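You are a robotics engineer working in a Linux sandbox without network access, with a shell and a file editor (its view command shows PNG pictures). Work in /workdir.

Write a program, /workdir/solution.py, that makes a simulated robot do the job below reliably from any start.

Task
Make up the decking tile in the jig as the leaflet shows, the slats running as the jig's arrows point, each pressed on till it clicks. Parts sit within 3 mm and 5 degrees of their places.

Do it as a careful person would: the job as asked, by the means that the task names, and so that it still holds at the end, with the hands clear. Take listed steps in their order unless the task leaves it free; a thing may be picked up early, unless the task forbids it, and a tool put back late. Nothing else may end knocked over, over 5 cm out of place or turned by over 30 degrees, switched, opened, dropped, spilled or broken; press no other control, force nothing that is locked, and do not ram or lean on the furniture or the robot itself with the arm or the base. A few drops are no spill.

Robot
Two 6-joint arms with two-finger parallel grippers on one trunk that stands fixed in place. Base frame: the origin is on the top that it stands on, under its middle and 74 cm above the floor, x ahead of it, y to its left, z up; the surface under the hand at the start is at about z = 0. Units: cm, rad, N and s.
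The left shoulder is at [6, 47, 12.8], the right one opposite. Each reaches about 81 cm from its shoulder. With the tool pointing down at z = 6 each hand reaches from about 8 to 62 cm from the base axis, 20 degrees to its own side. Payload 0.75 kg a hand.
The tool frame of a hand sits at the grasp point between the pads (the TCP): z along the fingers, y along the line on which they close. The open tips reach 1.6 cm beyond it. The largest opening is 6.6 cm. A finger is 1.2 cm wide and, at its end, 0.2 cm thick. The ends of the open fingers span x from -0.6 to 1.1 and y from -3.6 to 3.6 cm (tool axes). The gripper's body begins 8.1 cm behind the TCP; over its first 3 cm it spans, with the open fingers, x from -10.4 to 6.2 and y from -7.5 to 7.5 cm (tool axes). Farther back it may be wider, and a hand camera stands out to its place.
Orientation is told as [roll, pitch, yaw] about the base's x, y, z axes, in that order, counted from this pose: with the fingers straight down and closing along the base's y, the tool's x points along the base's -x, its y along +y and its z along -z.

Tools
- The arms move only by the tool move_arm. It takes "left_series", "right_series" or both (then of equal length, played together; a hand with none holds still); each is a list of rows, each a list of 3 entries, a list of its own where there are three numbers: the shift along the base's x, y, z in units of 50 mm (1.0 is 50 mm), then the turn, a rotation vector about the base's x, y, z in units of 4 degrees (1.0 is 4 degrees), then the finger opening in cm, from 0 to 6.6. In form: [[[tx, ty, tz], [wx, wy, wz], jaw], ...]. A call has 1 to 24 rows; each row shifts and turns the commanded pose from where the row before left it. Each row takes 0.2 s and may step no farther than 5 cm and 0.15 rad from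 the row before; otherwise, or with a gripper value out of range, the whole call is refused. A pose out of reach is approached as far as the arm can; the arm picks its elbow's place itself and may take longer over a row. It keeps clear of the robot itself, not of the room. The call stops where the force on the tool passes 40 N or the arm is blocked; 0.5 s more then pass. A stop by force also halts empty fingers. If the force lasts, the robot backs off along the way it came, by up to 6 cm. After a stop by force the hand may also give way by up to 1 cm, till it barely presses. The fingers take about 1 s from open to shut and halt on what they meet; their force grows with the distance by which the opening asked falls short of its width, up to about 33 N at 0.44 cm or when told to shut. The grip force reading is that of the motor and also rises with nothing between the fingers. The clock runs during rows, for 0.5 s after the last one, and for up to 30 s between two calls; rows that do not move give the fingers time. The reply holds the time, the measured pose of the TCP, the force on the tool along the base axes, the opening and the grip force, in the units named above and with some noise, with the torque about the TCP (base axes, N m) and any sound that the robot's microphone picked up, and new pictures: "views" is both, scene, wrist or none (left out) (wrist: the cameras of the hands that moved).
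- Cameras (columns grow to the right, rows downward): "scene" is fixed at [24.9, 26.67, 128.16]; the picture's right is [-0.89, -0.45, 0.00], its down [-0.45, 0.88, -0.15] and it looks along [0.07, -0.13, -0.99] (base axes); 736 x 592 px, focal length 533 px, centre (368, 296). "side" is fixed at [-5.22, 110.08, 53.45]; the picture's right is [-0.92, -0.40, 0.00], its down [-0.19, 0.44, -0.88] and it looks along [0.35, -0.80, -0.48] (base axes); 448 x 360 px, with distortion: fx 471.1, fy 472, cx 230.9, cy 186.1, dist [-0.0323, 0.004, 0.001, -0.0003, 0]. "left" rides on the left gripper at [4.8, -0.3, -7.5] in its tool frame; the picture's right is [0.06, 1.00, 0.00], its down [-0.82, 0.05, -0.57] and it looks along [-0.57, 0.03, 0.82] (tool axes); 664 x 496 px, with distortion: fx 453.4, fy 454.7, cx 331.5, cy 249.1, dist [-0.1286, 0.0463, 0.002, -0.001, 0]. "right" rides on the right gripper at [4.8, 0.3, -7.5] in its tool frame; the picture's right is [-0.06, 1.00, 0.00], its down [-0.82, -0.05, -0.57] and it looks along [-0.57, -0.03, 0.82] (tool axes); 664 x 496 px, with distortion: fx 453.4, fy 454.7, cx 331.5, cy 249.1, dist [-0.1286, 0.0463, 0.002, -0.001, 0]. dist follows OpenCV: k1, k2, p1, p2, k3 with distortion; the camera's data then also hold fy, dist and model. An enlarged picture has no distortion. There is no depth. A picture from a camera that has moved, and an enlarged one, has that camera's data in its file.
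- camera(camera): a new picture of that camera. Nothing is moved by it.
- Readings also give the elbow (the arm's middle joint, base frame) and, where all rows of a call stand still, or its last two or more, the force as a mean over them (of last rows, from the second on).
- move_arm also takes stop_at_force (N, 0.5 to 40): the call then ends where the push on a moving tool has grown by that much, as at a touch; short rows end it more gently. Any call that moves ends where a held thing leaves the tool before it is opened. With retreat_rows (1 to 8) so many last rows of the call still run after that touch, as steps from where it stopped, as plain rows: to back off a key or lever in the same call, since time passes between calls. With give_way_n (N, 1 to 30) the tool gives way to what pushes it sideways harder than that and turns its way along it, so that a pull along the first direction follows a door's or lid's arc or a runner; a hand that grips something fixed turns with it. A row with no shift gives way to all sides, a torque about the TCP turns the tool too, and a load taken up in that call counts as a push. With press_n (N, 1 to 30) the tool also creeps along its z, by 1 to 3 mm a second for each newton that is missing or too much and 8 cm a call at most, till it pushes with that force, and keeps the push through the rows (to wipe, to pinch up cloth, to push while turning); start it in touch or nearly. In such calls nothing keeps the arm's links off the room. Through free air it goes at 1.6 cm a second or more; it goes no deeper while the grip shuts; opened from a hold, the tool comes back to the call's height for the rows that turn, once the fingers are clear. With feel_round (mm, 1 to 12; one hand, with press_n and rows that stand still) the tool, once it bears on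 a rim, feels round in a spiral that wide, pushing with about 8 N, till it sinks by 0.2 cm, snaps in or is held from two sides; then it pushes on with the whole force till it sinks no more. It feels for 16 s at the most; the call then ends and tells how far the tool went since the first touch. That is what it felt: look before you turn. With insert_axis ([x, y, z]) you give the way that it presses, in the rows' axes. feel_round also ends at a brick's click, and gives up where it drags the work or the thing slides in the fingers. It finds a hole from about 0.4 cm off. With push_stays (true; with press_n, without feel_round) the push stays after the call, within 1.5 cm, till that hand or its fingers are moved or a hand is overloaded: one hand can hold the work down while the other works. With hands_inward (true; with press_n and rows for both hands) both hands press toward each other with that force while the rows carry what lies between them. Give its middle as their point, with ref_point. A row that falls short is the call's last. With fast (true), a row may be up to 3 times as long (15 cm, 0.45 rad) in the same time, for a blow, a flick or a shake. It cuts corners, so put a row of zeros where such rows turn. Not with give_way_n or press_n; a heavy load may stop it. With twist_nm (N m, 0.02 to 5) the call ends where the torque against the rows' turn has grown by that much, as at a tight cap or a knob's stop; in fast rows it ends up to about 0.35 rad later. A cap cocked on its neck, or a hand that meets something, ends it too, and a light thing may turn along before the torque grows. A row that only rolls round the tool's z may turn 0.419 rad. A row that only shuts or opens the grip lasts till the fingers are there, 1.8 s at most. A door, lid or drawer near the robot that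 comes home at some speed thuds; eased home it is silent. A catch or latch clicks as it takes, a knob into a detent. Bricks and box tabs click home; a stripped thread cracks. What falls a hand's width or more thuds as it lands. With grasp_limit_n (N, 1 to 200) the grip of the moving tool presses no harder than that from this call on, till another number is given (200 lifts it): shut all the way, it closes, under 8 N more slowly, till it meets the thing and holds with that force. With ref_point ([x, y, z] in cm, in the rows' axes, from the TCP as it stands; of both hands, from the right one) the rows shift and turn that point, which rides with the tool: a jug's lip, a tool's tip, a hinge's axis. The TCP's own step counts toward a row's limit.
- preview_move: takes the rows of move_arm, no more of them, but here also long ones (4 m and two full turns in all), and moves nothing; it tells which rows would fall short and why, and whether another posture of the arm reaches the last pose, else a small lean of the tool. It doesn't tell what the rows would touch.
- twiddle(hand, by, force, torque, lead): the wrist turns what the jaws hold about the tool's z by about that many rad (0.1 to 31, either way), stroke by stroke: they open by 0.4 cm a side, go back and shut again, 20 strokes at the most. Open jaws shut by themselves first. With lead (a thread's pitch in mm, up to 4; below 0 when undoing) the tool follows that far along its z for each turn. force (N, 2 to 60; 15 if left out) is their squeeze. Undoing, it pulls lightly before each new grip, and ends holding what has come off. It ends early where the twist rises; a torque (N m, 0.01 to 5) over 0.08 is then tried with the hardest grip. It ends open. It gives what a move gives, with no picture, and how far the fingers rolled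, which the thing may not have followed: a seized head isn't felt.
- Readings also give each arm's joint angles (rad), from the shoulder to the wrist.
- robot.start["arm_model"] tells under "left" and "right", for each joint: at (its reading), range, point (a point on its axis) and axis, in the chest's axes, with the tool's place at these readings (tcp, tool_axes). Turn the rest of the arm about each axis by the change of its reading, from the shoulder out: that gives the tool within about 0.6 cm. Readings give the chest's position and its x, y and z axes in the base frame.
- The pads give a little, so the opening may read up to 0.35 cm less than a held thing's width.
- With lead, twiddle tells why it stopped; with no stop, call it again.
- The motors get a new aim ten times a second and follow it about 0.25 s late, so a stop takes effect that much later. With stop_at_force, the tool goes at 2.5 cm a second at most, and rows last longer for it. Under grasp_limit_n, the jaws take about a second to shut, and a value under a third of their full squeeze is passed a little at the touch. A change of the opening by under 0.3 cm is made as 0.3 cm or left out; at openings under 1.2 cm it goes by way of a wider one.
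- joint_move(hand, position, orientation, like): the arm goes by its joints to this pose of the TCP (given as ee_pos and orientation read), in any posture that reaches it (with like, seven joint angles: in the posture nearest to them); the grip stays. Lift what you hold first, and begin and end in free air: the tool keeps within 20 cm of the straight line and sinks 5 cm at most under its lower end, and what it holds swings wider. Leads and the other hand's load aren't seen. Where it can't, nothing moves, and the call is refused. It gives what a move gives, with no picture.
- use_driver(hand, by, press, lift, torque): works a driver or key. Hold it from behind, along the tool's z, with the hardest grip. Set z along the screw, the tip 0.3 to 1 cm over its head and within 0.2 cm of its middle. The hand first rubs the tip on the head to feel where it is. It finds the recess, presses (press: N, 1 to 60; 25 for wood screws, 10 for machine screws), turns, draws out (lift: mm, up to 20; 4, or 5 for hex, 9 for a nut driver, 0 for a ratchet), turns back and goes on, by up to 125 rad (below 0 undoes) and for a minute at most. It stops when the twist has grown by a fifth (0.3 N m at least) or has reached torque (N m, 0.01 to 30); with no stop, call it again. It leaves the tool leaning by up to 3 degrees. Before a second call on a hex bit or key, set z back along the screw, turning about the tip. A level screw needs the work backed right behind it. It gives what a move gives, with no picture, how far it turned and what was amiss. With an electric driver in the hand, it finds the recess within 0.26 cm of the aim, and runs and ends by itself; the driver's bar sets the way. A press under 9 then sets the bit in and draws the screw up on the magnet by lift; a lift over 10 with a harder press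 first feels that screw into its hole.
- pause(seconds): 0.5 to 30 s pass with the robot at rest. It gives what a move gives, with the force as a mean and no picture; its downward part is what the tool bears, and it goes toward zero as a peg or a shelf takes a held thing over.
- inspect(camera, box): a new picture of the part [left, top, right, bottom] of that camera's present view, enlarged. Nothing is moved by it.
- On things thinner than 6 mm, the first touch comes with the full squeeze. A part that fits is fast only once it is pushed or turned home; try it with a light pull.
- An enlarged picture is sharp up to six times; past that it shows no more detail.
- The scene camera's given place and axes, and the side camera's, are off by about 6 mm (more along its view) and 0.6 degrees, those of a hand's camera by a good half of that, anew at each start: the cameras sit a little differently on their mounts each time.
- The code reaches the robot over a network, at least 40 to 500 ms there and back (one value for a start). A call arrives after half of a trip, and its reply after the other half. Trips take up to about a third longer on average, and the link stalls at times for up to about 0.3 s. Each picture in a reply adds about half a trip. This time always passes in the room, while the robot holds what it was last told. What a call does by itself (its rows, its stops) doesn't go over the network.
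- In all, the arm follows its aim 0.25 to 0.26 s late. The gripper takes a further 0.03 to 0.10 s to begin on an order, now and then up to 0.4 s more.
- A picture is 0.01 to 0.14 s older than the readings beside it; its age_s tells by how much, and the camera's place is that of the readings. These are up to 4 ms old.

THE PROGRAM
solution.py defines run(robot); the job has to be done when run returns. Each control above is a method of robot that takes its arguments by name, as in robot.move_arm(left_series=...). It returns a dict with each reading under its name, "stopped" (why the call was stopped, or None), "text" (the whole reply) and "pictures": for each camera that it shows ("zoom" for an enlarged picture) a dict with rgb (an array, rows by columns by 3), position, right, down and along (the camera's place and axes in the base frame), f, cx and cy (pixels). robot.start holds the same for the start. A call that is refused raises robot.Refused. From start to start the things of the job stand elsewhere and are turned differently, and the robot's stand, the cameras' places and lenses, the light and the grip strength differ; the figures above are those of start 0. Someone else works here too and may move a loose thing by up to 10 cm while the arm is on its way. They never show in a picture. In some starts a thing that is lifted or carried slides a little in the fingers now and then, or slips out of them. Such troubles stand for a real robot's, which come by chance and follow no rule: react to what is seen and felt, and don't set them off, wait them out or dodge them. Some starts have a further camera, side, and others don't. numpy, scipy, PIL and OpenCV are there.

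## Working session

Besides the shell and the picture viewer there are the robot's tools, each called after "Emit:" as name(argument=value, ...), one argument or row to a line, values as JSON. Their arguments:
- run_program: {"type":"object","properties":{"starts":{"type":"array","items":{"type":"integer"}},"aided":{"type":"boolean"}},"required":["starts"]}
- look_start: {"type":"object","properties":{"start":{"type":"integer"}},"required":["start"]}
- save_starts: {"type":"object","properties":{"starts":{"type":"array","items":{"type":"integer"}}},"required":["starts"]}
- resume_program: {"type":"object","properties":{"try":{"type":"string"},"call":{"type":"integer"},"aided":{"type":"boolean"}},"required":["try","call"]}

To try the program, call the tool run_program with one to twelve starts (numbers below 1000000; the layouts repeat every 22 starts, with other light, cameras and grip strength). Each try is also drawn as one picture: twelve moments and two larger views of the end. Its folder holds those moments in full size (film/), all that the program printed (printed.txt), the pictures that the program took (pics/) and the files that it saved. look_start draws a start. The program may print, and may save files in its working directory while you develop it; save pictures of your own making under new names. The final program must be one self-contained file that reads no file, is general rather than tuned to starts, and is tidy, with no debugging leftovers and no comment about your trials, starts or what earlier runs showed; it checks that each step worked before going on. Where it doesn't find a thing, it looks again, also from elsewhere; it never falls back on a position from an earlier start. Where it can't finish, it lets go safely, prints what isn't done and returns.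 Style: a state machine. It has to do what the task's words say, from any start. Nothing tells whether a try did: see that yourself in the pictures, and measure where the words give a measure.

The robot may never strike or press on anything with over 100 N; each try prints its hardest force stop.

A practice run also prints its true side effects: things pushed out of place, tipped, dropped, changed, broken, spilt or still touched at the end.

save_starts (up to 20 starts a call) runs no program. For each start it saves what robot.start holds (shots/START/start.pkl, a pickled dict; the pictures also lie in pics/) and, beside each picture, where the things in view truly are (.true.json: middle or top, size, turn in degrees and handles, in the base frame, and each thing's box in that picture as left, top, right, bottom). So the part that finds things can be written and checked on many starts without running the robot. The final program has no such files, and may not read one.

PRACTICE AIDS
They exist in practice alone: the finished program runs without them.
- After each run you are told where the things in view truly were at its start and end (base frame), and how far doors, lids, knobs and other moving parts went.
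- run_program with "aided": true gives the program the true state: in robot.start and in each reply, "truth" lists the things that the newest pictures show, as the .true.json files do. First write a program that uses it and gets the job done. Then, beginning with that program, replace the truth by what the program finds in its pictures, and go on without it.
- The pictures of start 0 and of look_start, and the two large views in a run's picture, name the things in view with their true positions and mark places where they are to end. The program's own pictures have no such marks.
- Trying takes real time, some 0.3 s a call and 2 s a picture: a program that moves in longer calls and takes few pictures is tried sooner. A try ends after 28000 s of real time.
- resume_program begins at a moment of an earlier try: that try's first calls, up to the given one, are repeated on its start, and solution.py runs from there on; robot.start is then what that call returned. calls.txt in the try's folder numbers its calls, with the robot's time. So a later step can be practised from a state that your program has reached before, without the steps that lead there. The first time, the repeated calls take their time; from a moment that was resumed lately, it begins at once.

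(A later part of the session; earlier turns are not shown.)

Emit:
run_program(
  starts=[222,234,239,241,220,225,223,224,231,238,240,236],
)

```text
start 222: the program ran to its end; ended at 1353 s after 514 calls; force stops 0; side effects: none; picture: runs/044_start222/film.png
truly, at the start (base frame, cm): corner joiner middle [54.7, 29.7, 0.9], turned 150.0 degrees; tile mat middle [25.2, 43.9, 1.1], turned -38.0 degrees; tile mat middle [20.7, 21.3, 1.1], turned -62.0 degrees; tile mat middle [41.4, 22.2, 1.1], turned -101.0 degrees; tile mat middle [46.1, 44.8, 1.1], turned 13.0 degrees; dark slat middle [11.4, -13.0, 0.9], turned -26.0 degrees; pale slat middle [29.7, -39.5, 0.9], turned -89.0 degrees; dark slat middle [37.1, -41.8, 0.9], turned -90.0 degrees; dark slat middle [69.0, -30.7, 0.9], turned 177.0 degrees; pale slat middle [52.3, -20.8, 0.9], turned 86.0 degrees; dark slat middle [18.9, -35.0, 0.9], turned -120.0 degrees; dark slat middle [27.6, -21.8, 0.9], turned -84.0 degrees; pale slat middle [43.6, -26.3, 0.9], turned -68.0 degrees; dark slat middle [40.1, -54.5, 0.9], turned -4.0 degrees; dark slat middle [52.6, -37.2, 0.9], turned -5.0 degrees; pale slat middle [34.9, -22.5, 0.9], turned -80.0 degrees
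truly, at the end (base frame, cm): corner joiner middle [37.5, 0.0, 1.8], turned 179.0 degrees; tile mat middle [31.2, -6.2, 2.5], turned 0.0 degrees; tile mat middle [43.9, 6.2, 2.5], turned 180.0 degrees; tile mat middle [43.7, -6.4, 2.5], turned -90.0 degrees; tile mat middle [31.2, 6.3, 2.5], turned 90.0 degrees; dark slat middle [43.9, 10.3, 3.8], turned -180.0 degrees; pale slat middle [43.9, 6.2, 3.8], turned 0.0 degrees; dark slat middle [31.1, -10.3, 3.8], turned 180.0 degrees; dark slat middle [43.9, 2.1, 3.8], turned 0.0 degrees; pale slat middle [43.7, -6.4, 3.8], turned 90.0 degrees; dark slat middle [27.1, 6.3, 3.8], turned 90.0 degrees; dark slat middle [35.3, 6.4, 3.8], turned -90.0 degrees; pale slat middle [31.2, 6.3, 3.8], turned 90.0 degrees; dark slat middle [47.8, -6.4, 3.8], turned -90.0 degrees; dark slat middle [31.2, -2.1, 3.8], turned 0.0 degrees; pale slat middle [31.2, -6.2, 3.8], turned 0.0 degrees
The tile is made up, and every slat has clicked.
On the way: a dark slat slipped out of the fingers (1 x).

start 234: the program ran to its end; ended at 1078 s after 443 calls; force stops 0; side effects: none; picture: runs/044_start234/film.png
truly, at the start (base frame, cm): corner joiner middle [58.9, 24.0, 0.9], turned 50.0 degrees; tile mat middle [16.3, 31.6, 1.1], turned 55.0 degrees; tile mat middle [16.0, 12.8, 1.1], turned -64.0 degrees; tile mat middle [49.3, 10.1, 1.1], turned 178.0 degrees; tile mat middle [37.6, 26.7, 1.1], turned 70.0 degrees; dark slat middle [12.6, -13.9, 0.9], turned -39.0 degrees; pale slat middle [29.5, -46.2, 0.9], turned -166.0 degrees; dark slat middle [39.0, -59.5, 0.9], turned -115.0 degrees; dark slat middle [64.3, -36.0, 0.9], turned 8.0 degrees; pale slat middle [53.2, -32.6, 0.9], turned -86.0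 degrees; dark slat middle [19.8, -58.1, 0.9], turned -37.0 degrees; dark slat middle [21.0, -29.9, 0.9], turned -74.0 degrees; pale slat middle [42.9, -31.1, 0.9], turned -88.0 degrees; dark slat middle [51.5, -49.0, 0.9], turned -177.0 degrees; dark slat middle [67.9, -47.0, 0.9], turned -106.0 degrees; pale slat middle [29.3, -34.6, 0.9], turned -82.0 degrees
truly, at the end (base frame, cm): corner joiner middle [37.5, -10.0, 1.8], turned -90.0 degrees; tile mat middle [31.2, -3.7, 2.5], turned -90.0 degrees; tile mat middle [31.2, -16.3, 2.5], turned 0.0 degrees; tile mat middle [43.9, -3.7, 2.5], turned 180.0 degrees; tile mat middle [43.8, -16.4, 2.5], turned 90.0 degrees; dark slat middle [27.1, -3.8, 3.8], turned -90.0 degrees; pale slat middle [43.9, -3.7, 3.8], turned 0.0 degrees; dark slat middle [47.9, -16.4, 3.8], turned -90.0 degrees; dark slat middle [43.9, 0.4, 3.8], turned 0.0 degrees; pale slat middle [43.8, -16.4, 3.8], turned -90.0 degrees; dark slat middle [31.2, -12.2, 3.8], turned 0.0 degrees; dark slat middle [39.7, -16.3, 3.8], turned -90.0 degrees; pale slat middle [31.2, -16.3, 3.8], turned 0.0 degrees; dark slat middle [31.2, -20.4, 3.8], turned -180.0 degrees; dark slat middle [35.3, -3.7, 3.8], turned -90.0 degrees; pale slat middle [31.2, -3.7, 3.8], turned -90.0 degrees
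The tile is made up, and every slat has clicked.

start 239: the program ran to its end; ended at 3384 s after 1078 calls; force stops 0; side effects: none; picture: runs/044_start239/film.png
truly, at the start (base frame, cm): corner joiner middle [51.7, 37.6, 0.9], turned 0.0 degrees; tile mat middle [23.0, 54.7, 1.1], turned -139.0 degrees; tile mat middle [-0.5, 25.9, 1.1], turned 53.0 degrees; tile mat middle [25.8, 35.5, 1.1], turned -85.0 degrees; tile mat middle [48.9, 50.4, 1.1], turned 8.0 degrees; dark slat middle [3.2, -11.8, 0.9], turned -2.0 degrees; pale slat middle [19.1, -33.3, 0.9], turned -98.0 degrees; dark slat middle [25.2, -28.1, 0.9], turned -92.0 degrees; dark slat middle [61.5, -28.0, 0.9], turned 90.0 degrees; pale slat middle [36.0, -12.5, 0.9], turned -106.0 degrees; dark slat middle [-2.2, -23.6, 0.9], turned -75.0 degrees; dark slat middle [16.2, -10.7, 0.9], turned -74.0 degrees; pale slat middle [49.6, -22.4, 0.9], turned -2.0 degrees; dark slat middle [32.4, -29.0, 0.9], turned -99.0 degrees; dark slat middle [53.5, -32.2, 0.9], turned -92.0 degrees; pale slat middle [29.0, -10.5, 0.9], turned -88.0 degrees
truly, at the end (base frame, cm): corner joiner middle [27.5, 10.0, 1.8], turned -1.0 degrees; tile mat middle [21.3, 16.1, 2.5], turned -90.0 degrees; tile mat middle [21.2, 3.6, 2.5], turned -180.0 degrees; tile mat middle [33.7, 3.7, 2.5], turned -90.0 degrees; tile mat middle [33.8, 16.3, 2.5], turned 0.0 degrees; dark slat middle [33.9, 12.2, 3.8], turned 180.0 degrees; pale slat middle [33.8, 16.3, 3.8], turned -180.0 degrees; dark slat middle [21.2, 7.7, 3.8], turned -180.0 degrees; dark slat middle [17.2, 16.1, 3.8], turned 90.0 degrees; pale slat middle [21.2, 3.6, 3.8], turned 0.0 degrees; dark slat middle [-11.4, -16.0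, 0.9], turned -46.0 degrees; dark slat middle [29.6, 3.7, 3.8], turned -90.0 degrees; pale slat middle [21.3, 16.1, 3.8], turned 91.0 degrees; dark slat middle [37.8, 3.7, 3.8], turned 91.0 degrees; dark slat middle [21.2, -0.5, 3.8], turned -180.0 degrees; pale slat middle [33.7, 3.7, 3.8], turned 90.0 degrees
Not done, since too many attempts failed. Still to be fitted: dark slat (1 x).

start 241: the program ran to its end; ended at 1119 s after 492 calls; force stops 0; side effects: none; picture: runs/044_start241/film.png
truly, at the start (base frame, cm): corner joiner middle [51.7, 8.6, 0.9], turned -75.0 degrees; tile mat middle [18.8, 30.9, 1.1], turned -165.0 degrees; tile mat middle [21.4, 12.6, 1.1], turned 144.0 degrees; tile mat middle [39.3, 12.1, 1.1], turned -106.0 degrees; tile mat middle [56.4, 25.4, 1.1], turned -107.0 degrees; dark slat middle [25.9, -34.9, 0.9], turned 10.0 degrees; pale slat middle [29.9, -49.9, 0.9], turned -92.0 degrees; dark slat middle [36.5, -47.7, 0.9], turned -95.0 degrees; dark slat middle [71.7, -46.5, 0.9], turned -70.0 degrees; pale slat middle [52.0, -31.1, 0.9], turned -105.0 degrees; dark slat middle [22.8, -51.1, 0.9], turned -83.0 degrees; dark slat middle [13.3, -27.3, 0.9], turned -100.0 degrees; pale slat middle [43.5, -31.2, 0.9], turned -95.0 degrees; dark slat middle [42.3, -48.7, 0.9], turned -92.0 degrees; dark slat middle [60.0, -46.8, 0.9], turned 47.0 degrees; pale slat middle [36.8, -32.7, 0.9], turned -81.0 degrees
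truly, at the end (base frame, cm): corner joiner middle [37.5, -10.0, 1.8], turned -90.0 degrees; tile mat middle [31.1, -3.8, 2.5], turned 90.0 degrees; tile mat middle [43.9, -3.6, 2.5], turned 180.0 degrees; tile mat middle [31.2, -16.3, 2.5], turned 180.0 degrees; tile mat middle [43.8, -16.3, 2.5], turned 90.0 degrees; dark slat middle [31.2, -20.4, 3.8], turned 0.0 degrees; pale slat middle [43.9, -3.6, 3.8], turned 0.0 degrees; dark slat middle [39.7, -16.3, 3.8], turned -90.0 degrees; dark slat middle [43.9, 0.5, 3.8], turned 0.0 degrees; pale slat middle [31.2, -16.3, 3.8], turned -180.0 degrees; dark slat middle [43.9, -7.7, 3.8], turned -180.0 degrees; dark slat middle [27.0, -3.8, 3.8], turned -90.0 degrees; pale slat middle [31.1, -3.8, 3.8], turned -90.0 degrees; dark slat middle [35.2, -3.8, 3.8], turned -90.0 degrees; dark slat middle [31.2, -12.2, 3.8], turned 0.0 degrees; pale slat middle [43.8, -16.3, 3.8], turned -90.0 degrees
The tile is made up, and every slat has clicked.

start 220: the program ran to its end; ended at 1231 s after 490 calls; force stops 0; side effects: none; picture: runs/044_start220/film.png
truly, at the start (base frame, cm): corner joiner middle [36.5, 43.6, 0.9], turned -63.0 degrees; tile mat middle [34.1, 58.9, 1.1], turned 76.0 degrees; tile mat middle [16.4, 27.3, 1.1], turned -120.0 degrees; tile mat middle [41.3, 31.1, 1.1], turned 5.0 degrees; tile mat middle [60.2, 47.6, 1.1], turned 56.0 degrees; dark slat middle [25.5, -12.3, 0.9], turned -87.0 degrees; pale slat middle [5.0, -24.4, 0.9], turned -135.0 degrees; dark slat middle [41.1, -32.9, 0.9], turned 91.0 degrees; dark slat middle [68.3, -15.6, 0.9], turned 32.0 degrees; pale slat middle [51.8, -11.8, 0.9], turned -96.0 degrees; dark slat middle [24.0, -26.9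, 0.9], turned -71.0 degrees; dark slat middle [33.1, -13.1, 0.9], turned 78.0 degrees; pale slat middle [44.4, -12.2, 0.9], turned -103.0 degrees; dark slat middle [10.1, -5.7, 0.9], turned 66.0 degrees; dark slat middle [71.7, -31.8, 0.9], turned -54.0 degrees; pale slat middle [17.8, 9.5, 0.9], turned 88.0 degrees
truly, at the end (base frame, cm): corner joiner middle [37.5, 10.0, 1.8], turned -90.0 degrees; tile mat middle [31.1, 16.3, 2.5], turned 90.0 degrees; tile mat middle [31.2, 3.7, 2.5], turned 180.0 degrees; tile mat middle [43.9, 16.3, 2.5], turned 0.0 degrees; tile mat middle [43.9, 3.7, 2.5], turned 90.0 degrees; dark slat middle [27.0, 16.3, 3.8], turned -90.0 degrees; pale slat middle [43.9, 16.3, 3.8], turned -180.0 degrees; dark slat middle [39.8, 3.7, 3.8], turned -90.0 degrees; dark slat middle [48.0, 3.6, 3.8], turned 90.0 degrees; pale slat middle [43.9, 3.7, 3.8], turned -90.0 degrees; dark slat middle [31.1, -0.4, 3.8], turned 0.0 degrees; dark slat middle [31.2, 7.8, 3.8], turned 180.0 degrees; pale slat middle [31.2, 3.7, 3.8], turned 180.0 degrees; dark slat middle [43.9, 20.4, 3.8], turned 0.0 degrees; dark slat middle [43.8, 12.2, 3.8], turned -180.0 degrees; pale slat middle [31.1, 16.3, 3.8], turned 90.0 degrees
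The tile is made up, and every slat has clicked.

start 225: the program ran to its end; ended at 1534 s after 603 calls; force stops 0; side effects: none; picture: runs/044_start225/film.png
truly, at the start (base frame, cm): corner joiner middle [54.1, 39.8, 0.9], turned -62.0 degrees; tile mat middle [32.2, 50.8, 1.1], turned 10.0 degrees; tile mat middle [23.2, 30.9, 1.1], turned -71.0 degrees; tile mat middle [41.2, 31.6, 1.1], turned -83.0 degrees; tile mat middle [55.0, 52.0, 1.1], turned 101.0 degrees; dark slat middle [18.3, 4.9, 0.9], turned -56.0 degrees; pale slat middle [31.6, -22.4, 0.9], turned -96.0 degrees; dark slat middle [13.3, -25.3, 0.9], turned -100.0 degrees; dark slat middle [56.5, -13.7, 0.9], turned -97.0 degrees; pale slat middle [50.4, -15.2, 0.9], turned -87.0 degrees; dark slat middle [23.6, -25.6, 0.9], turned -69.0 degrees; dark slat middle [22.4, -36.6, 0.9], turned 171.0 degrees; pale slat middle [55.5, 1.4, 0.9], turned 90.0 degrees; dark slat middle [40.6, -18.6, 0.9], turned -103.0 degrees; dark slat middle [60.7, -36.5, 0.9], turned 151.0 degrees; pale slat middle [41.8, -33.6, 0.9], turned 102.0 degrees
truly, at the end (base frame, cm): corner joiner middle [37.5, 10.0, 1.8], turned -90.0 degrees; tile mat middle [43.9, 16.3, 2.5], turned 0.0 degrees; tile mat middle [43.9, 3.6, 2.5], turned -90.0 degrees; tile mat middle [31.2, 3.6, 2.5], turned 0.0 degrees; tile mat middle [31.2, 16.1, 2.5], turned 90.0 degrees; dark slat middle [27.1, 16.1, 3.8], turned -90.0 degrees; pale slat middle [43.9, 3.6, 3.8], turned -90.0 degrees; dark slat middle [35.3, 16.1, 3.8], turned -90.0 degrees; dark slat middle [31.2, -0.5, 3.8], turned 180.0 degrees; pale slat middle [31.2, 3.6, 3.8], turned 180.0 degrees; dark slat middle [43.9, 20.4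, 3.8], turned -180.0 degrees; dark slat middle [39.8, 3.7, 3.8], turned 90.0 degrees; pale slat middle [31.2, 16.1, 3.8], turned 90.0 degrees; dark slat middle [31.2, 7.7, 3.8], turned 0.0 degrees; dark slat middle [43.9, 12.2, 3.8], turned 0.0 degrees; pale slat middle [43.9, 16.3, 3.8], turned 180.0 degrees
The tile is made up, and every slat has clicked.
On the way: a joiner slipped out of the fingers (1 x), a pale slat did not go into its place (2 x), a dark slat slipped out of the fingers (1 x).

start 223: the program ran to its end; ended at 1304 s after 571 calls; force stops 0; side effects: none; picture: runs/044_start223/film.png
truly, at the start (base frame, cm): corner joiner middle [51.3, 35.8, 0.9], turned -40.0 degrees; tile mat middle [23.2, 50.5, 1.1], turned -167.0 degrees; tile mat middle [15.4, 27.4, 1.1], turned 91.0 degrees; tile mat middle [30.3, 32.7, 1.1], turned -89.0 degrees; tile mat middle [50.0, 57.4, 1.1], turned -81.0 degrees; dark slat middle [18.5, 5.8, 0.9], turned 104.0 degrees; pale slat middle [22.6, -21.4, 0.9], turned -85.0 degrees; dark slat middle [8.1, -14.3, 0.9], turned 89.0 degrees; dark slat middle [67.1, -18.6, 0.9], turned 44.0 degrees; pale slat middle [31.8, -29.9, 0.9], turned -101.0 degrees; dark slat middle [9.2, -30.5, 0.9], turned 83.0 degrees; dark slat middle [29.8, -14.3, 0.9], turned -95.0 degrees; pale slat middle [44.1, -15.1, 0.9], turned -89.0 degrees; dark slat middle [70.1, -31.4, 0.9], turned -38.0 degrees; dark slat middle [46.3, -36.7, 0.9], turned 114.0 degrees; pale slat middle [38.4, -15.2, 0.9], turned -88.0 degrees
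truly, at the end (base frame, cm): corner joiner middle [37.5, 10.0, 1.8], turned -1.0 degrees; tile mat middle [43.8, 3.7, 2.5], turned -90.0 degrees; tile mat middle [31.2, 3.7, 2.5], turned 180.0 degrees; tile mat middle [43.9, 16.3, 2.5], turned 0.0 degrees; tile mat middle [31.2, 16.3, 2.5], turned -90.0 degrees; dark slat middle [27.1, 16.3, 3.8], turned 90.0 degrees; pale slat middle [43.9, 16.3, 3.8], turned 0.0 degrees; dark slat middle [43.9, 12.2, 3.8], turned -180.0 degrees; dark slat middle [47.9, 3.7, 3.8], turned 90.0 degrees; pale slat middle [31.2, 3.7, 3.8], turned 0.0 degrees; dark slat middle [43.9, 20.4, 3.8], turned 0.0 degrees; dark slat middle [31.2, -0.4, 3.8], turned 180.0 degrees; pale slat middle [43.8, 3.7, 3.8], turned -90.0 degrees; dark slat middle [35.3, 16.3, 3.8], turned 90.0 degrees; dark slat middle [39.7, 3.7, 3.8], turned -90.0 degrees; pale slat middle [31.2, 16.3, 3.8], turned -90.0 degrees
The tile is made up, and every slat has clicked.
On the way: a mat slipped out of the fingers (1 x).

start 224: the program ran to its end; ended at 1379 s after 550 calls; force stops 0; side effects: none; picture: runs/044_start224/film.png
truly, at the start (base frame, cm): corner joiner middle [57.2, 42.5, 0.9], turned 105.0 degrees; tile mat middle [24.7, 59.5, 1.1], turned 116.0 degrees; tile mat middle [21.2, 32.2, 1.1], turned 174.0 degrees; tile mat middle [44.0, 35.1, 1.1], turned -23.0 degrees; tile mat middle [61.0, 56.0, 1.1], turned -46.0 degrees; dark slat middle [12.3, -4.2, 0.9], turned -178.0 degrees; pale slat middle [33.2, -29.6, 0.9], turned -107.0 degrees; dark slat middle [3.9, -17.0, 0.9], turned 100.0 degrees; dark slat middle [54.5, -8.1, 0.9], turned -90.0 degrees; pale slat middle [44.7, -13.0, 0.9], turned -112.0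 degrees; dark slat middle [19.3, -26.8, 0.9], turned -54.0 degrees; dark slat middle [28.7, -11.2, 0.9], turned -103.0 degrees; pale slat middle [73.4, -21.4, 0.9], turned 121.0 degrees; dark slat middle [41.6, -33.5, 0.9], turned -87.0 degrees; dark slat middle [58.4, -29.3, 0.9], turned -115.0 degrees; pale slat middle [36.9, -15.6, 0.9], turned -87.0 degrees
truly, at the end (base frame, cm): corner joiner middle [37.5, 10.0, 1.8], turned 90.0 degrees; tile mat middle [31.2, 3.7, 2.5], turned 180.0 degrees; tile mat middle [43.9, 16.2, 2.5], turned 180.0 degrees; tile mat middle [31.2, 16.3, 2.5], turned -90.0 degrees; tile mat middle [43.8, 3.7, 2.5], turned -90.0 degrees; dark slat middle [31.2, 7.8, 3.8], turned 180.0 degrees; pale slat middle [31.2, 16.3, 3.8], turned -90.0 degrees; dark slat middle [47.9, 3.7, 3.8], turned 90.0 degrees; dark slat middle [43.9, 20.3, 3.8], turned 0.0 degrees; pale slat middle [43.8, 3.7, 3.8], turned -90.0 degrees; dark slat middle [35.3, 16.3, 3.8], turned -90.0 degrees; dark slat middle [31.2, -0.4, 3.8], turned -180.0 degrees; pale slat middle [43.9, 16.2, 3.8], turned 0.0 degrees; dark slat middle [39.7, 3.7, 3.8], turned 90.0 degrees; dark slat middle [43.9, 12.1, 3.8], turned 180.0 degrees; pale slat middle [31.2, 3.7, 3.8], turned 0.0 degrees
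The tile is made up, and every slat has clicked.

start 231: the program ran to its end; ended at 1157 s after 485 calls; force stops 0; side effects: none; picture: runs/044_start231/film.png
truly, at the start (base frame, cm): corner joiner middle [42.2, 45.4, 0.9], turned 15.0 degrees; tile mat middle [25.1, 40.9, 1.1], turned 87.0 degrees; tile mat middle [21.2, 20.7, 1.1], turned -95.0 degrees; tile mat middle [36.1, 25.7, 1.1], turned -89.0 degrees; tile mat middle [69.1, 26.1, 1.1], turned 24.0 degrees; dark slat middle [5.7, -24.6, 0.9], turned 123.0 degrees; pale slat middle [20.6, -34.6, 0.9], turned -112.0 degrees; dark slat middle [31.6, -36.4, 0.9], turned -66.0 degrees; dark slat middle [51.8, -22.6, 0.9], turned 129.0 degrees; pale slat middle [55.2, 13.0, 0.9], turned -83.0 degrees; dark slat middle [21.4, -20.3, 0.9], turned -51.0 degrees; dark slat middle [13.8, -5.4, 0.9], turned -76.0 degrees; pale slat middle [41.7, -23.7, 0.9], turned -92.0 degrees; dark slat middle [41.8, -40.7, 0.9], turned -81.0 degrees; dark slat middle [63.8, -44.4, 0.9], turned -179.0 degrees; pale slat middle [34.0, -21.1, 0.9], turned 79.0 degrees
truly, at the end (base frame, cm): corner joiner middle [37.5, 0.0, 1.8], turned 89.0 degrees; tile mat middle [31.1, -6.3, 2.5], turned 180.0 degrees; tile mat middle [43.8, 6.3, 2.5], turned 180.0 degrees; tile mat middle [31.1, 6.4, 2.5], turned -90.0 degrees; tile mat middle [43.7, -6.3, 2.5], turned 90.0 degrees; dark slat middle [43.8, 2.2, 3.8], turned 0.0 degrees; pale slat middle [31.1, 6.4, 3.8], turned 90.0 degrees; dark slat middle [39.6, -6.3, 3.8], turned -90.0 degrees; dark slat middle [27.0, 6.4, 3.8], turned -90.0 degrees; pale slat middle [43.8, 6.3, 3.8], turned 0.0 degrees; dark slat middle [31.1, -10.4, 3.8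], turned 0.0 degrees; dark slat middle [43.9, 10.4, 3.8], turned 0.0 degrees; pale slat middle [43.7, -6.3, 3.8], turned 90.0 degrees; dark slat middle [31.2, -2.2, 3.8], turned 0.0 degrees; dark slat middle [35.2, 6.4, 3.8], turned -90.0 degrees; pale slat middle [31.1, -6.3, 3.8], turned 0.0 degrees
The tile is made up, and every slat has clicked.
On the way: a dark slat slipped out of the fingers (1 x).

start 238: the program ran to its end; ended at 1370 s after 516 calls; force stops 0; side effects: none; picture: runs/044_start238/film.png
truly, at the start (base frame, cm): corner joiner middle [61.9, 27.8, 0.9], turned 71.0 degrees; tile mat middle [25.8, 40.5, 1.1], turned -171.0 degrees; tile mat middle [20.1, 14.4, 1.1], turned 15.0 degrees; tile mat middle [39.8, 16.5, 1.1], turned -93.0 degrees; tile mat middle [50.7, 43.3, 1.1], turned 179.0 degrees; dark slat middle [2.9, -27.4, 0.9], turned 68.0 degrees; pale slat middle [29.8, -41.2, 0.9], turned 95.0 degrees; dark slat middle [36.8, -42.5, 0.9], turned -87.0 degrees; dark slat middle [55.3, -24.4, 0.9], turned -88.0 degrees; pale slat middle [48.6, -26.8, 0.9], turned -91.0 degrees; dark slat middle [23.9, -54.6, 0.9], turned -150.0 degrees; dark slat middle [15.6, -3.0, 0.9], turned -86.0 degrees; pale slat middle [42.2, -28.0, 0.9], turned -89.0 degrees; dark slat middle [70.6, -41.8, 0.9], turned -78.0 degrees; dark slat middle [57.6, -46.9, 0.9], turned -59.0 degrees; pale slat middle [16.9, -18.0, 0.9], turned 117.0 degrees
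truly, at the end (base frame, cm): corner joiner middle [37.5, -5.0, 1.8], turned -1.0 degrees; tile mat middle [43.9, 1.1, 2.5], turned 180.0 degrees; tile mat middle [31.1, -11.2, 2.5], turned 0.0 degrees; tile mat middle [43.8, -11.3, 2.5], turned -90.0 degrees; tile mat middle [31.2, 1.3, 2.5], turned 90.0 degrees; dark slat middle [43.9, 5.2, 3.8], turned 180.0 degrees; pale slat middle [43.9, 1.1, 3.8], turned 0.0 degrees; dark slat middle [31.1, -7.1, 3.8], turned 0.0 degrees; dark slat middle [27.1, 1.3, 3.8], turned -90.0 degrees; pale slat middle [31.1, -11.2, 3.8], turned 180.0 degrees; dark slat middle [47.9, -11.3, 3.8], turned 90.0 degrees; dark slat middle [35.3, 1.3, 3.8], turned -90.0 degrees; pale slat middle [43.8, -11.3, 3.8], turned -90.0 degrees; dark slat middle [43.9, -3.0, 3.8], turned 0.0 degrees; dark slat middle [31.1, -15.3, 3.8], turned 0.0 degrees; pale slat middle [31.2, 1.3, 3.8], turned 90.0 degrees
The tile is made up, and every slat has clicked.
On the way: a joiner did not go into its place (1 x).

start 240: the program ran to its end; ended at 1448 s after 554 calls; force stops 0; side effects: none; picture: runs/044_start240/film.png
truly, at the start (base frame, cm): corner joiner middle [54.6, 23.0, 0.9], turned -78.0 degrees; tile mat middle [24.4, 54.4, 1.1], turned 103.0 degrees; tile mat middle [12.9, 27.2, 1.1], turned -15.0 degrees; tile mat middle [44.1, 34.4, 1.1], turned -96.0 degrees; tile mat middle [52.5, 55.2, 1.1], turned -129.0 degrees; dark slat middle [12.7, -12.5, 0.9], turned -86.0 degrees; pale slat middle [23.4, -25.6, 0.9], turned -121.0 degrees; dark slat middle [42.1, -41.0, 0.9], turned -62.0 degrees; dark slat middle [55.7, -5.8, 0.9], turned -82.0 degrees; pale slat middle [48.9, -13.5, 0.9], turned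 -90.0 degrees; dark slat middle [26.4, -41.7, 0.9], turned 21.0 degrees; dark slat middle [15.3, 11.1, 0.9], turned -88.0 degrees; pale slat middle [42.0, -13.0, 0.9], turned -96.0 degrees; dark slat middle [36.0, -27.2, 0.9], turned 21.0 degrees; dark slat middle [54.2, -34.6, 0.9], turned -97.0 degrees; pale slat middle [33.0, -15.0, 0.9], turned -93.0 degrees
truly, at the end (base frame, cm): corner joiner middle [37.5, 10.0, 1.8], turned -91.0 degrees; tile mat middle [31.1, 3.7, 2.5], turned 180.0 degrees; tile mat middle [43.7, 3.6, 2.5], turned -90.0 degrees; tile mat middle [31.2, 16.3, 2.5], turned -90.0 degrees; tile mat middle [43.9, 16.3, 2.5], turned 180.0 degrees; dark slat middle [43.9, 12.2, 3.8], turned 0.0 degrees; pale slat middle [43.9, 16.3, 3.8], turned 0.0 degrees; dark slat middle [31.1, -0.4, 3.8], turned 0.0 degrees; dark slat middle [43.9, 20.4, 3.8], turned 180.0 degrees; pale slat middle [43.7, 3.6, 3.8], turned -90.0 degrees; dark slat middle [35.3, 16.4, 3.8], turned 90.0 degrees; dark slat middle [27.1, 16.3, 3.8], turned -90.0 degrees; pale slat middle [31.1, 3.7, 3.8], turned 0.0 degrees; dark slat middle [31.1, 7.8, 3.8], turned -180.0 degrees; dark slat middle [39.6, 3.7, 3.8], turned 90.0 degrees; pale slat middle [31.2, 16.3, 3.8], turned -90.0 degrees
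The tile is made up, and every slat has clicked.
On the way: a dark slat slipped out of the fingers (1 x).

start 236: the program ran to its end; ended at 1130 s after 451 calls; force stops 0; side effects: none; picture: runs/044_start236/film.png
truly, at the start (base frame, cm): corner joiner middle [56.5, 32.4, 0.9], turned -51.0 degrees; tile mat middle [27.8, 43.7, 1.1], turned -4.0 degrees; tile mat middle [13.2, 21.2, 1.1], turned -13.0 degrees; tile mat middle [37.2, 27.1, 1.1], turned -62.0 degrees; tile mat middle [47.3, 46.1, 1.1], turned -174.0 degrees; dark slat middle [12.6, -13.0, 0.9], turned 86.0 degrees; pale slat middle [26.7, -39.4, 0.9], turned -107.0 degrees; dark slat middle [35.8, -38.8, 0.9], turned -89.0 degrees; dark slat middle [60.0, -37.3, 0.9], turned 160.0 degrees; pale slat middle [52.8, -24.7, 0.9], turned 55.0 degrees; dark slat middle [24.3, -26.7, 0.9], turned 31.0 degrees; dark slat middle [18.0, 5.2, 0.9], turned 78.0 degrees; pale slat middle [41.6, -24.8, 0.9], turned -86.0 degrees; dark slat middle [42.3, -38.7, 0.9], turned -92.0 degrees; dark slat middle [59.0, -47.8, 0.9], turned -16.0 degrees; pale slat middle [35.2, -21.1, 0.9], turned -83.0 degrees
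truly, at the end (base frame, cm): corner joiner middle [37.5, 0.0, 1.8], turned -90.0 degrees; tile mat middle [31.2, 6.3, 2.5], turned -90.0 degrees; tile mat middle [43.8, -6.3, 2.5], turned 90.0 degrees; tile mat middle [43.9, 6.2, 2.5], turned 180.0 degrees; tile mat middle [31.2, -6.2, 2.5], turned 180.0 degrees; dark slat middle [43.9, 10.3, 3.8], turned -180.0 degrees; pale slat middle [43.9, 6.2, 3.8], turned 0.0 degrees; dark slat middle [39.7, -6.3, 3.8], turned -90.0 degrees; dark slat middle [35.3, 6.3, 3.8], turned -90.0 degrees; pale slat middle [43.8, -6.3, 3.8], turned 90.0 degrees; dark slat middle [31.2, -10.3, 3.8], turned 0.0 degrees; dark slat middle [27.1, 6.3, 3.8], turned 90.0 degrees; pale slat middle [31.2, -6.2, 3.8], turned 0.0 degrees; dark slat middle [31.2, -2.1, 3.8], turned 180.0 degrees; dark slat middle [43.9, 2.1, 3.8], turned 0.0 degrees; pale slat middle [31.2, 6.3, 3.8], turned 90.0 degrees
The tile is made up, and every slat has clicked.
```

View /workdir/runs/044_start239/film.png

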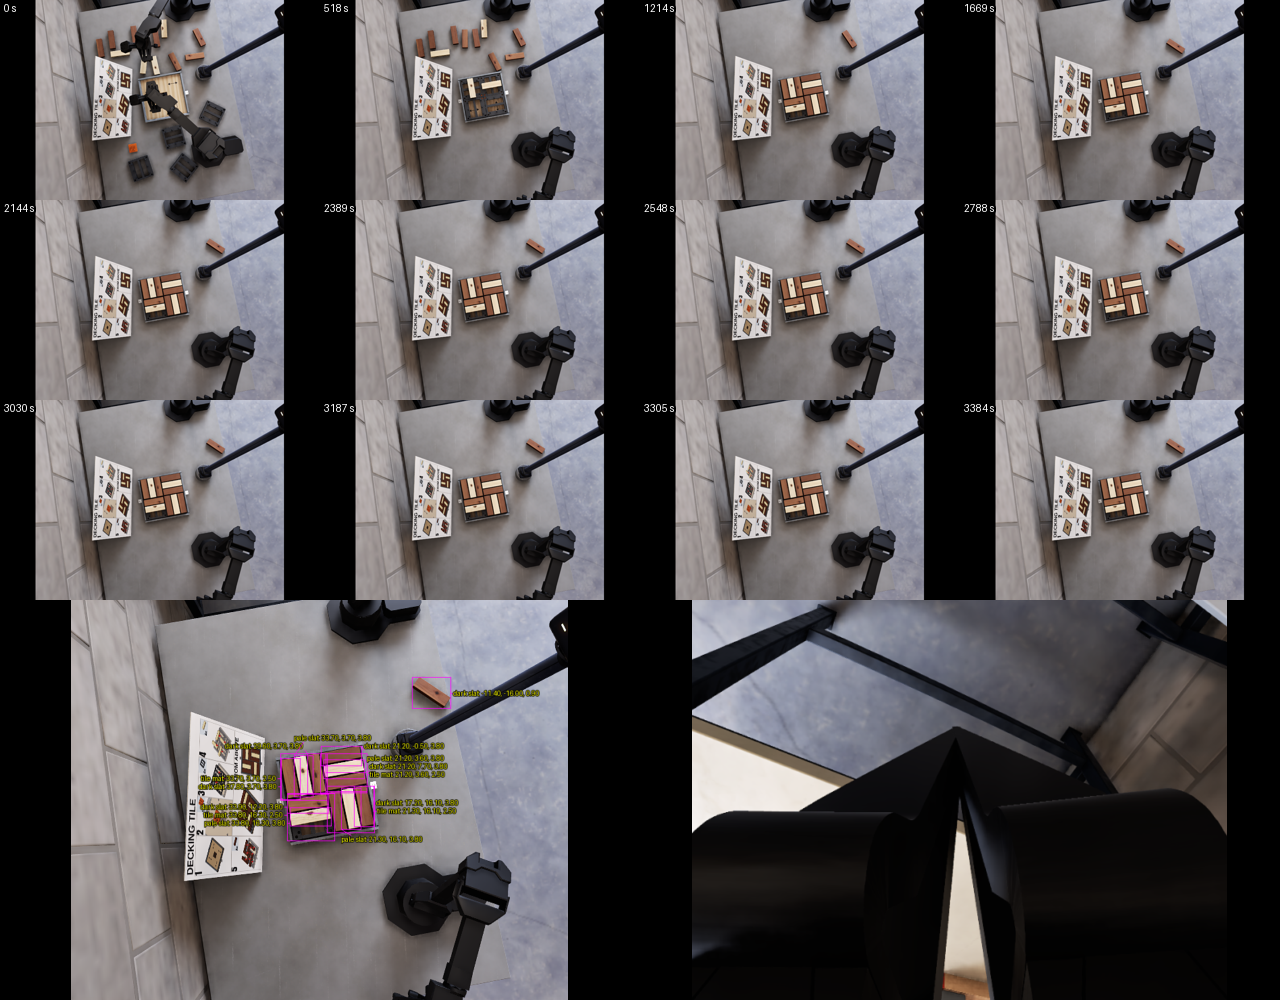

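```bash
cd /workdir; ls runs/044_start239 | head; ls runs/044_start239/pics | wc -l; sed -n 1,5p runs/044_start239/calls.txt | cut -c1-300; wc -l runs/044_start239/calls.txt
```

```text
calls.txt
film
film.png
pics
printed.txt
solution.py
390
1 3.2 s move_arm
2 8.6 s move_arm
3 11.8 s move_arm
4 17.2 s move_arm
5 17.3 s camera
1078 runs/044_start239/calls.txt
```

```bash
cd /workdir && ls runs/044_start239/pics | grep -v json | tr '\n' ' ' | cut -c1-4000; echo; cat dev/hooks.py; cat dev/dev.sh; cat dev/brief.sh
```

```text
000_left.png 000_right.png 000_scene.png 000_side.png 007_scene.png 009_left.png 012_left.png 014_left.png 017_left.png 022_left.png 029_right.png 031_right.png 032_right.png 034_right.png 035_right.png 040_scene.png 041_scene.png 043_left.png 050_left.png 054_left.png 055_left.png 059_left.png 063_scene.png 065_left.png 072_left.png 074_left.png 076_left.png 084_left.png 088_scene.png 089_left.png 093_left.png 1004_scene.png 100_left.png 1015_scene.png 101_left.png 1025_scene.png 1036_scene.png 1047_scene.png 1058_scene.png 1068_scene.png 1079_scene.png 1090_scene.png 109_left.png 1101_scene.png 1112_scene.png 1122_scene.png 113_scene.png 114_left.png 119_left.png 121_left.png 124_left.png 138_left.png 142_scene.png 154_scene.png 157_left.png 163_left.png 165_left.png 172_scene.png 174_left.png 178_left.png 181_left.png 182_left.png 194_left.png 197_scene.png 199_right.png 205_right.png 207_right.png 208_right.png 211_right.png 219_scene.png 221_right.png 226_right.png 229_right.png 231_right.png 235_right.png 243_scene.png 245_right.png 249_right.png 252_right.png 254_right.png 261_right.png 269_scene.png 271_right.png 276_right.png 278_right.png 285_scene.png 288_left.png 293_left.png 295_left.png 296_left.png 299_left.png 307_scene.png 309_right.png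 314_right.png 317_right.png 318_right.png 324_right.png 332_scene.png 334_right.png 337_right.png 339_right.png 341_right.png 344_right.png 352_scene.png 354_right.png 358_right.png 361_right.png 362_right.png 364_right.png 373_scene.png 375_right.png 381_right.png 383_right.png 389_scene.png 392_left.png 396_left.png 398_left.png 399_left.png 401_left.png 409_scene.png 411_right.png 415_right.png 417_right.png 423_scene.png 426_left.png 432_left.png 434_left.png 435_left.png 438_left.png 446_scene.png 448_right.png 454_right.png 457_right.png 463_scene.png 466_left.png 472_left.png 474_left.png 475_left.png 478_left.png 485_scene.png 487_right.png 491_right.png 494_right.png 500_scene.png 503_left.png 509_left.png 511_left.png 512_left.png 514_left.png 521_scene.png 532_scene.png 543_scene.png 550_scene.png 560_scene.png 571_scene.png 582_scene.png 591_scene.png 600_scene.png 611_scene.png 622_scene.png 632_scene.png 643_scene.png 654_scene.png 664_scene.png 674_scene.png 685_scene.png 694_scene.png 705_scene.png 716_scene.png 727_scene.png 738_scene.png 748_scene.png 759_scene.png 770_scene.png 781_scene.png 792_scene.png 802_scene.png 813_scene.png 824_scene.png 835_scene.png 846_scene.png 857_scene.png 868_scene.png 878_scene.png 889_scene.png 900_scene.png 911_scene.png 921_scene.png 932_scene.png 942_scene.png 953_scene.png 963_scene.png 973_scene.png 983_scene.png 993_scene.png 

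"""development wrapper: logs to log.txt, overlays ovNNN.jpg, checkpoints ckCALL.pkl (before SURVEY/PLAN)"""
import os; os.environ['OMP_NUM_THREADS']=os.environ['OPENBLAS_NUM_THREADS']='1'
import lib, traceback
from lib import *
cv2.setNumThreads(1)
LOG=open('log.txt','w'); N={'ov':0,'call':0}
def log(*a): print(*a,file=LOG,flush=True)
class Rec:
    def __init__(s,robot,n=0): s._r=robot; s.n=n; s.start=robot.start; s.Refused=robot.Refused; s.last={}
    def __getattr__(s,name):
        f=getattr(s._r,name)
        def call(**k):
            t=time.time(); r=f(**k); s.n+=1; s.last=r; N['call']+=time.time()-t
            odd=[l for l in r.get('text','').splitlines() if l.startswith('heard') or 'reach' in l or 'went since' in l]
            if odd or r.get('stopped'): log('    #%d'%s.n,(r.get('stopped') or '').replace('; the commanded pose is now the measured one',''),*odd)
            tr=r.get('truth'); tr=tr['things'] if isinstance(tr,dict) else tr or []
            if 'job' in N and len(N['job'].world.having('seated'))==5:
                for t in tr:
                    if t['name']=='tile mat' and t['centre'][2]>2:
                        c=np.array(t['centre'][:2]); J=N['job'].world.jig.pose[:2,3]; key=tuple(np.sign(c-J).astype(int).tolist()); old=N.setdefault('mats',{}).get(key)
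                        if old is not None and (old!=c).any():
                            j=N['job']; pl=j.place
                            where='' if pl is None or pl.base is j.world.jig else '%s %s at %s'%(j.arm.side,j.part.kind.name,fmt(pl.pose[:2,3]-J))
                            log('    MATS',N['state'].name,'jaw',j.arm.jaw,key,fmt(10*(c-old)),'->',fmt(c),where)
                        N['mats'][key]=c
            return r
        return call
def name(w,b): return b.kind.name.split()[0]+str(w.parts.index(b))+('' if b.kind is b.kind.upright else 'BACK' if b.kind is b.kind.upright.on_back else 'SIDE') if b in w.parts else 'jig' if b is w.jig else 'leaf' if b is w.leaflet else 'fing'
_fit=lib.fit
def fit_(view,eye,bodies,others,seek):
    w=N['job'].world; T0=inverse(eye.camera())@bodies[0].pose
    r=_fit(view,eye,bodies,others,seek); d=mm(difference(T0,inverse(eye.camera())@bodies[0].pose))
    if (eye is not w.camera or r<.65) and not N.get('quiet'):
        N['ov']+=1; cv2.imwrite('ov%03d.jpg'%N['ov'],overlay(view,eye,bodies,others)[...,::-1])
        log('    ov%d #%d'%(N['ov'],w.robot.n),'scene' if eye is w.camera else '',name(w,bodies[0]),'' if seek else 'tight','%.2f'%r,fmt(d))
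    return r
lib.fit=fit_
_settle=Arm.settle
def settle(s,T,part,tol,*a):
    n=s.robot.n; m=_settle(s,T,part,tol,*a); log('    settle %.1f in %d'%(m,s.robot.n-n),fmt(mm(difference(T,s.tool()@part)))); return m
Arm.settle=settle
_grip=Arm.grip
def grip(s,o,**k):
    j=N['job']
    if j.part is not None and j.part.status=='held' and o>0: log('    release at',inhand(j),truly(j),'F',s.reply[s.side+'_wrist_force'],'held',s.opening,*(['mat',fmt(mm(difference(j.place.base.place.pose,j.place.base.pose))[[0,1,5]])] if j.place and j.place.base is not j.world.jig else []))
    r=_grip(s,o,**k); log('    grip',o,'->',s.opening); return r
Arm.grip=grip
_push=Arm.push_down
def push(s,*a,**k):
    j=N['job']; r=_push(s,*a,**k)
    if N['state'] is State.SNUG_UP: log('    snug',s.side,pitch(s.tool()),fmt(10*(apply(s.tool(),TIP)-j.world.jig.pose[:3,3])),s.reply[s.side+'_wrist_force'])
    elif j.part.status=='held': log('    felt to',inhand(j),s.clicked)
    else: log('    pressed',a[0],fmt(10*apply(inverse(j.place.pose)@s.tool(),TIP)),s.reply[s.side+'_wrist_force'],s.clicked)
    return r
Arm.push_down=push
def inhand(j):
    if j.place is None and j.spot is None: return ''
    D=j.goal(); f=rot_z(heading(j.arm.tool()@frame(DOWN))); d=difference(D,j.part.pose); R=f.T@D[:3,:3]
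    return fmt(mm(np.r_[R@d[:3],R@d[3:]]))
def truly(j):
    e=true_error(j)
    return '' if e is None else 'TRUE'+fmt(e)
_line_up=Job.line_up
def line_up(s,h,slack):
    return _line_up(s,h,slack)
Job.line_up=line_up
_check=Job.check
def check(s):
    return _check(s)
Job.check=check
_gr=Job.grip
def jgrip(s):
    N['pick']=s.robot.n; return _gr(s)
Job.grip=jgrip
def keep(j,name,h): save_state(j.robot,(j,h),name)
_under=World.place_under
def under(s,part):
    r=_under(s,part)
    if N['state'] is State.CHECK: log('    lies',inhand(N['job']),truly(N['job']),'OK' if r else 'NOT')
    return r
World.place_under=under
_stroke=Pusher.stroke
def stroke(s,*a):
    r=_stroke(s,*a); pose=s.pose
    log('  >> push',fmt(show(pose)),*([r[0].side,'pitch',pitch(r[1]),'yaw',round(np.degrees(heading(r[1]@frame(DOWN)))),'from',fmt(apply(r[1],TIP)),'to',fmt(apply(r[2],TIP))] if r else ['NONE']))
    return r
Pusher.stroke=stroke
_poises=World.poises
def poises(s,*a):
    N['quiet']=1; r=list(_poises(s,*a)); N['quiet']=0
    log('    poises',*['%.2f%s'%(m,'S' if k is k.upright.on_side else '')+fmt(show(p)) for m,k,p in sorted(r,key=lambda t:-t[0])[:3]])
    if max(t[0] for t in r)<.8: save_state(s.robot,(N['job'],a[0]),'po%d.pkl'%s.robot.n)
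    return r
World.poises=poises
_carry=Job.carry
def carry(j):
    rng=N['rng']; p,a=j.part,j.arm
    if rng.random()>=N['drop']*(1 if p.kind in (PALE,DARK) else .5) or p.kind is not p.kind.upright or N.get('last') is p: return _carry(j)
    N['last']=p; g=inverse(p.state); w=j.world
    pose=j.planner.deliver(a,g,p.pose,0)[0][1]; hull=np.vstack([BODY_HULL,finger_hull(4),apply(p.state,p.kind.underside)])
    st=w.terrain().route(a,raised(pose,p.kind.hover)@g,hull)
    if not st: return _carry(j)
    d=np.array([np.abs((a.tool(q)@p.state)[:2,3]-w.jig.pose[:2,3]).max() for q in st]); k=rng.choice(len(st),p=(lambda x:x/x.sum())(np.where(d<19,1,.25)))
    a.travel(st[:k+1]); roll=0
    if p.kind in (PALE,DARK) and rng.random()<N['roll']:
        roll=rng.choice([-1,1])*rng.uniform(.7,1.2); T=raised(p.pose,2.5)@frame(rot_x(roll))@g
        if np.isfinite(w.terrain().strain(a,T[None],0)[0]): a.line(raised(a.tool(),2.5)); a.travel([a.joints(T)])
        else: roll=0
    log('  >> DROP',name(w,p),fmt(show(p.pose))); a.grip(6.6); a.line(backed_off(a.tool(),3))
    return j.dropped()
Job.carry=carry
def pitch(G): return round(np.degrees(np.arccos(-G[2,2])))*(1 if G[2,0]>0 else -1)
def last_ck():
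    st=os.getcwd().split('start')[-1]; d=sorted(glob.glob('/workdir/runs/0[34][15]_start'+st))[-1]
    return max(glob.glob(d+'/ck*S.pkl'),key=lambda f:int(f.split('ck')[-1][:-5]))
def run(robot,resume=None,stop=None,first=None,odd=2,drop=0,roll=.5):
    N.update(drop=drop,roll=roll,rng=np.random.default_rng(sum(map(ord,os.getcwd()))))
    R=Rec(robot); t0=time.time()
    if resume: job,state,R.n=load_state(R,resume); state=State[first or state]
    else: job,state=Job(R),State.FIND_JIG
    N['job']=job; w=job.world; w.__dict__.setdefault('refuted',[]); job.__dict__.setdefault('mishaps',collections.Counter())
    while state is not State.DONE:
        if state in (State.SURVEY,State.PLAN):
            for a in w.arms: a.reply={**a.reply,'pictures':{}}
            save_state(R,(job,state.name,R.n),'ck%d%s.pkl'%(R.n,state.name[0]))
            if (stop and stop(job,state)) or odd<=0: break
        log(state.name,'#%d t=%d call=%d sim=%d'%(R.n,time.time()-t0,N['call'],max(a.reply['time_s'] for a in w.arms)))
        before=N['state']=state
        try: state=job.step(state)
        except Exception: log(traceback.format_exc()); raise
        if before is State.CALIBRATE: log('  jig',show(w.jig.pose),*['\n  '+a.side+fmt(a.state[:12]*1e3)+fmt(mm(a.state[18:])) for a in w.arms])
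        if before is State.SURVEY and w.having('lost'): log('  LOST',[name(w,p) for p in w.having('lost')])
        if before is State.PLAN and state is State.APPROACH:
            G=job.part.kind.grips[job.number]; log('  ==',name(w,job.part),fmt(show(job.part.pose)),job.arm.side,'pitch',pitch(G),'off',fmt(apply(G,TIP)),'PERCHED' if job.part.perched else '')
        if before is State.GRIP and state is State.CARRY: log('    in hand',fmt(mm(difference(inverse(job.part.kind.grips[job.number]),job.part.state@job.turn))))
        if before is State.CARRY and state.name in ('SEAT','SET_DOWN'): log('    to',fmt(show(job.goal())))
        if (before.name,state.name) in {('APPROACH','SURVEY'),('GRIP','SURVEY'),('CARRY','SURVEY'),('SEAT','SURVEY'),('CHECK','PLAN'),('PRESS','PLAN'),('GRIP','PLAN')} or state.name in ('SEARCH','PUT_BACK') or (before.name in('CHECK','SET_DOWN') and job.part.status=='lost'):
            log('  !!',before.name,'->',state.name); print('!!',before.name,state.name,R.n); odd-=1
    print('moves',job.moves,'calls',R.n,'real',int(time.time()-t0))
#!/bin/bash
# usage: dev.sh "kwargs for hooks.run"
printf "import sys; sys.path.insert(0,'/workdir/dev')\nimport hooks\ndef run(robot): hooks.run(robot, $1)\n" > /workdir/solution.py
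#!/bin/bash
grep -E "==|>>|release|lies|pressed|felt|!!|to \[|LOST|Trace|Error|stop|reach" /workdir/runs/$1/log.txt | cut -c1-170
```

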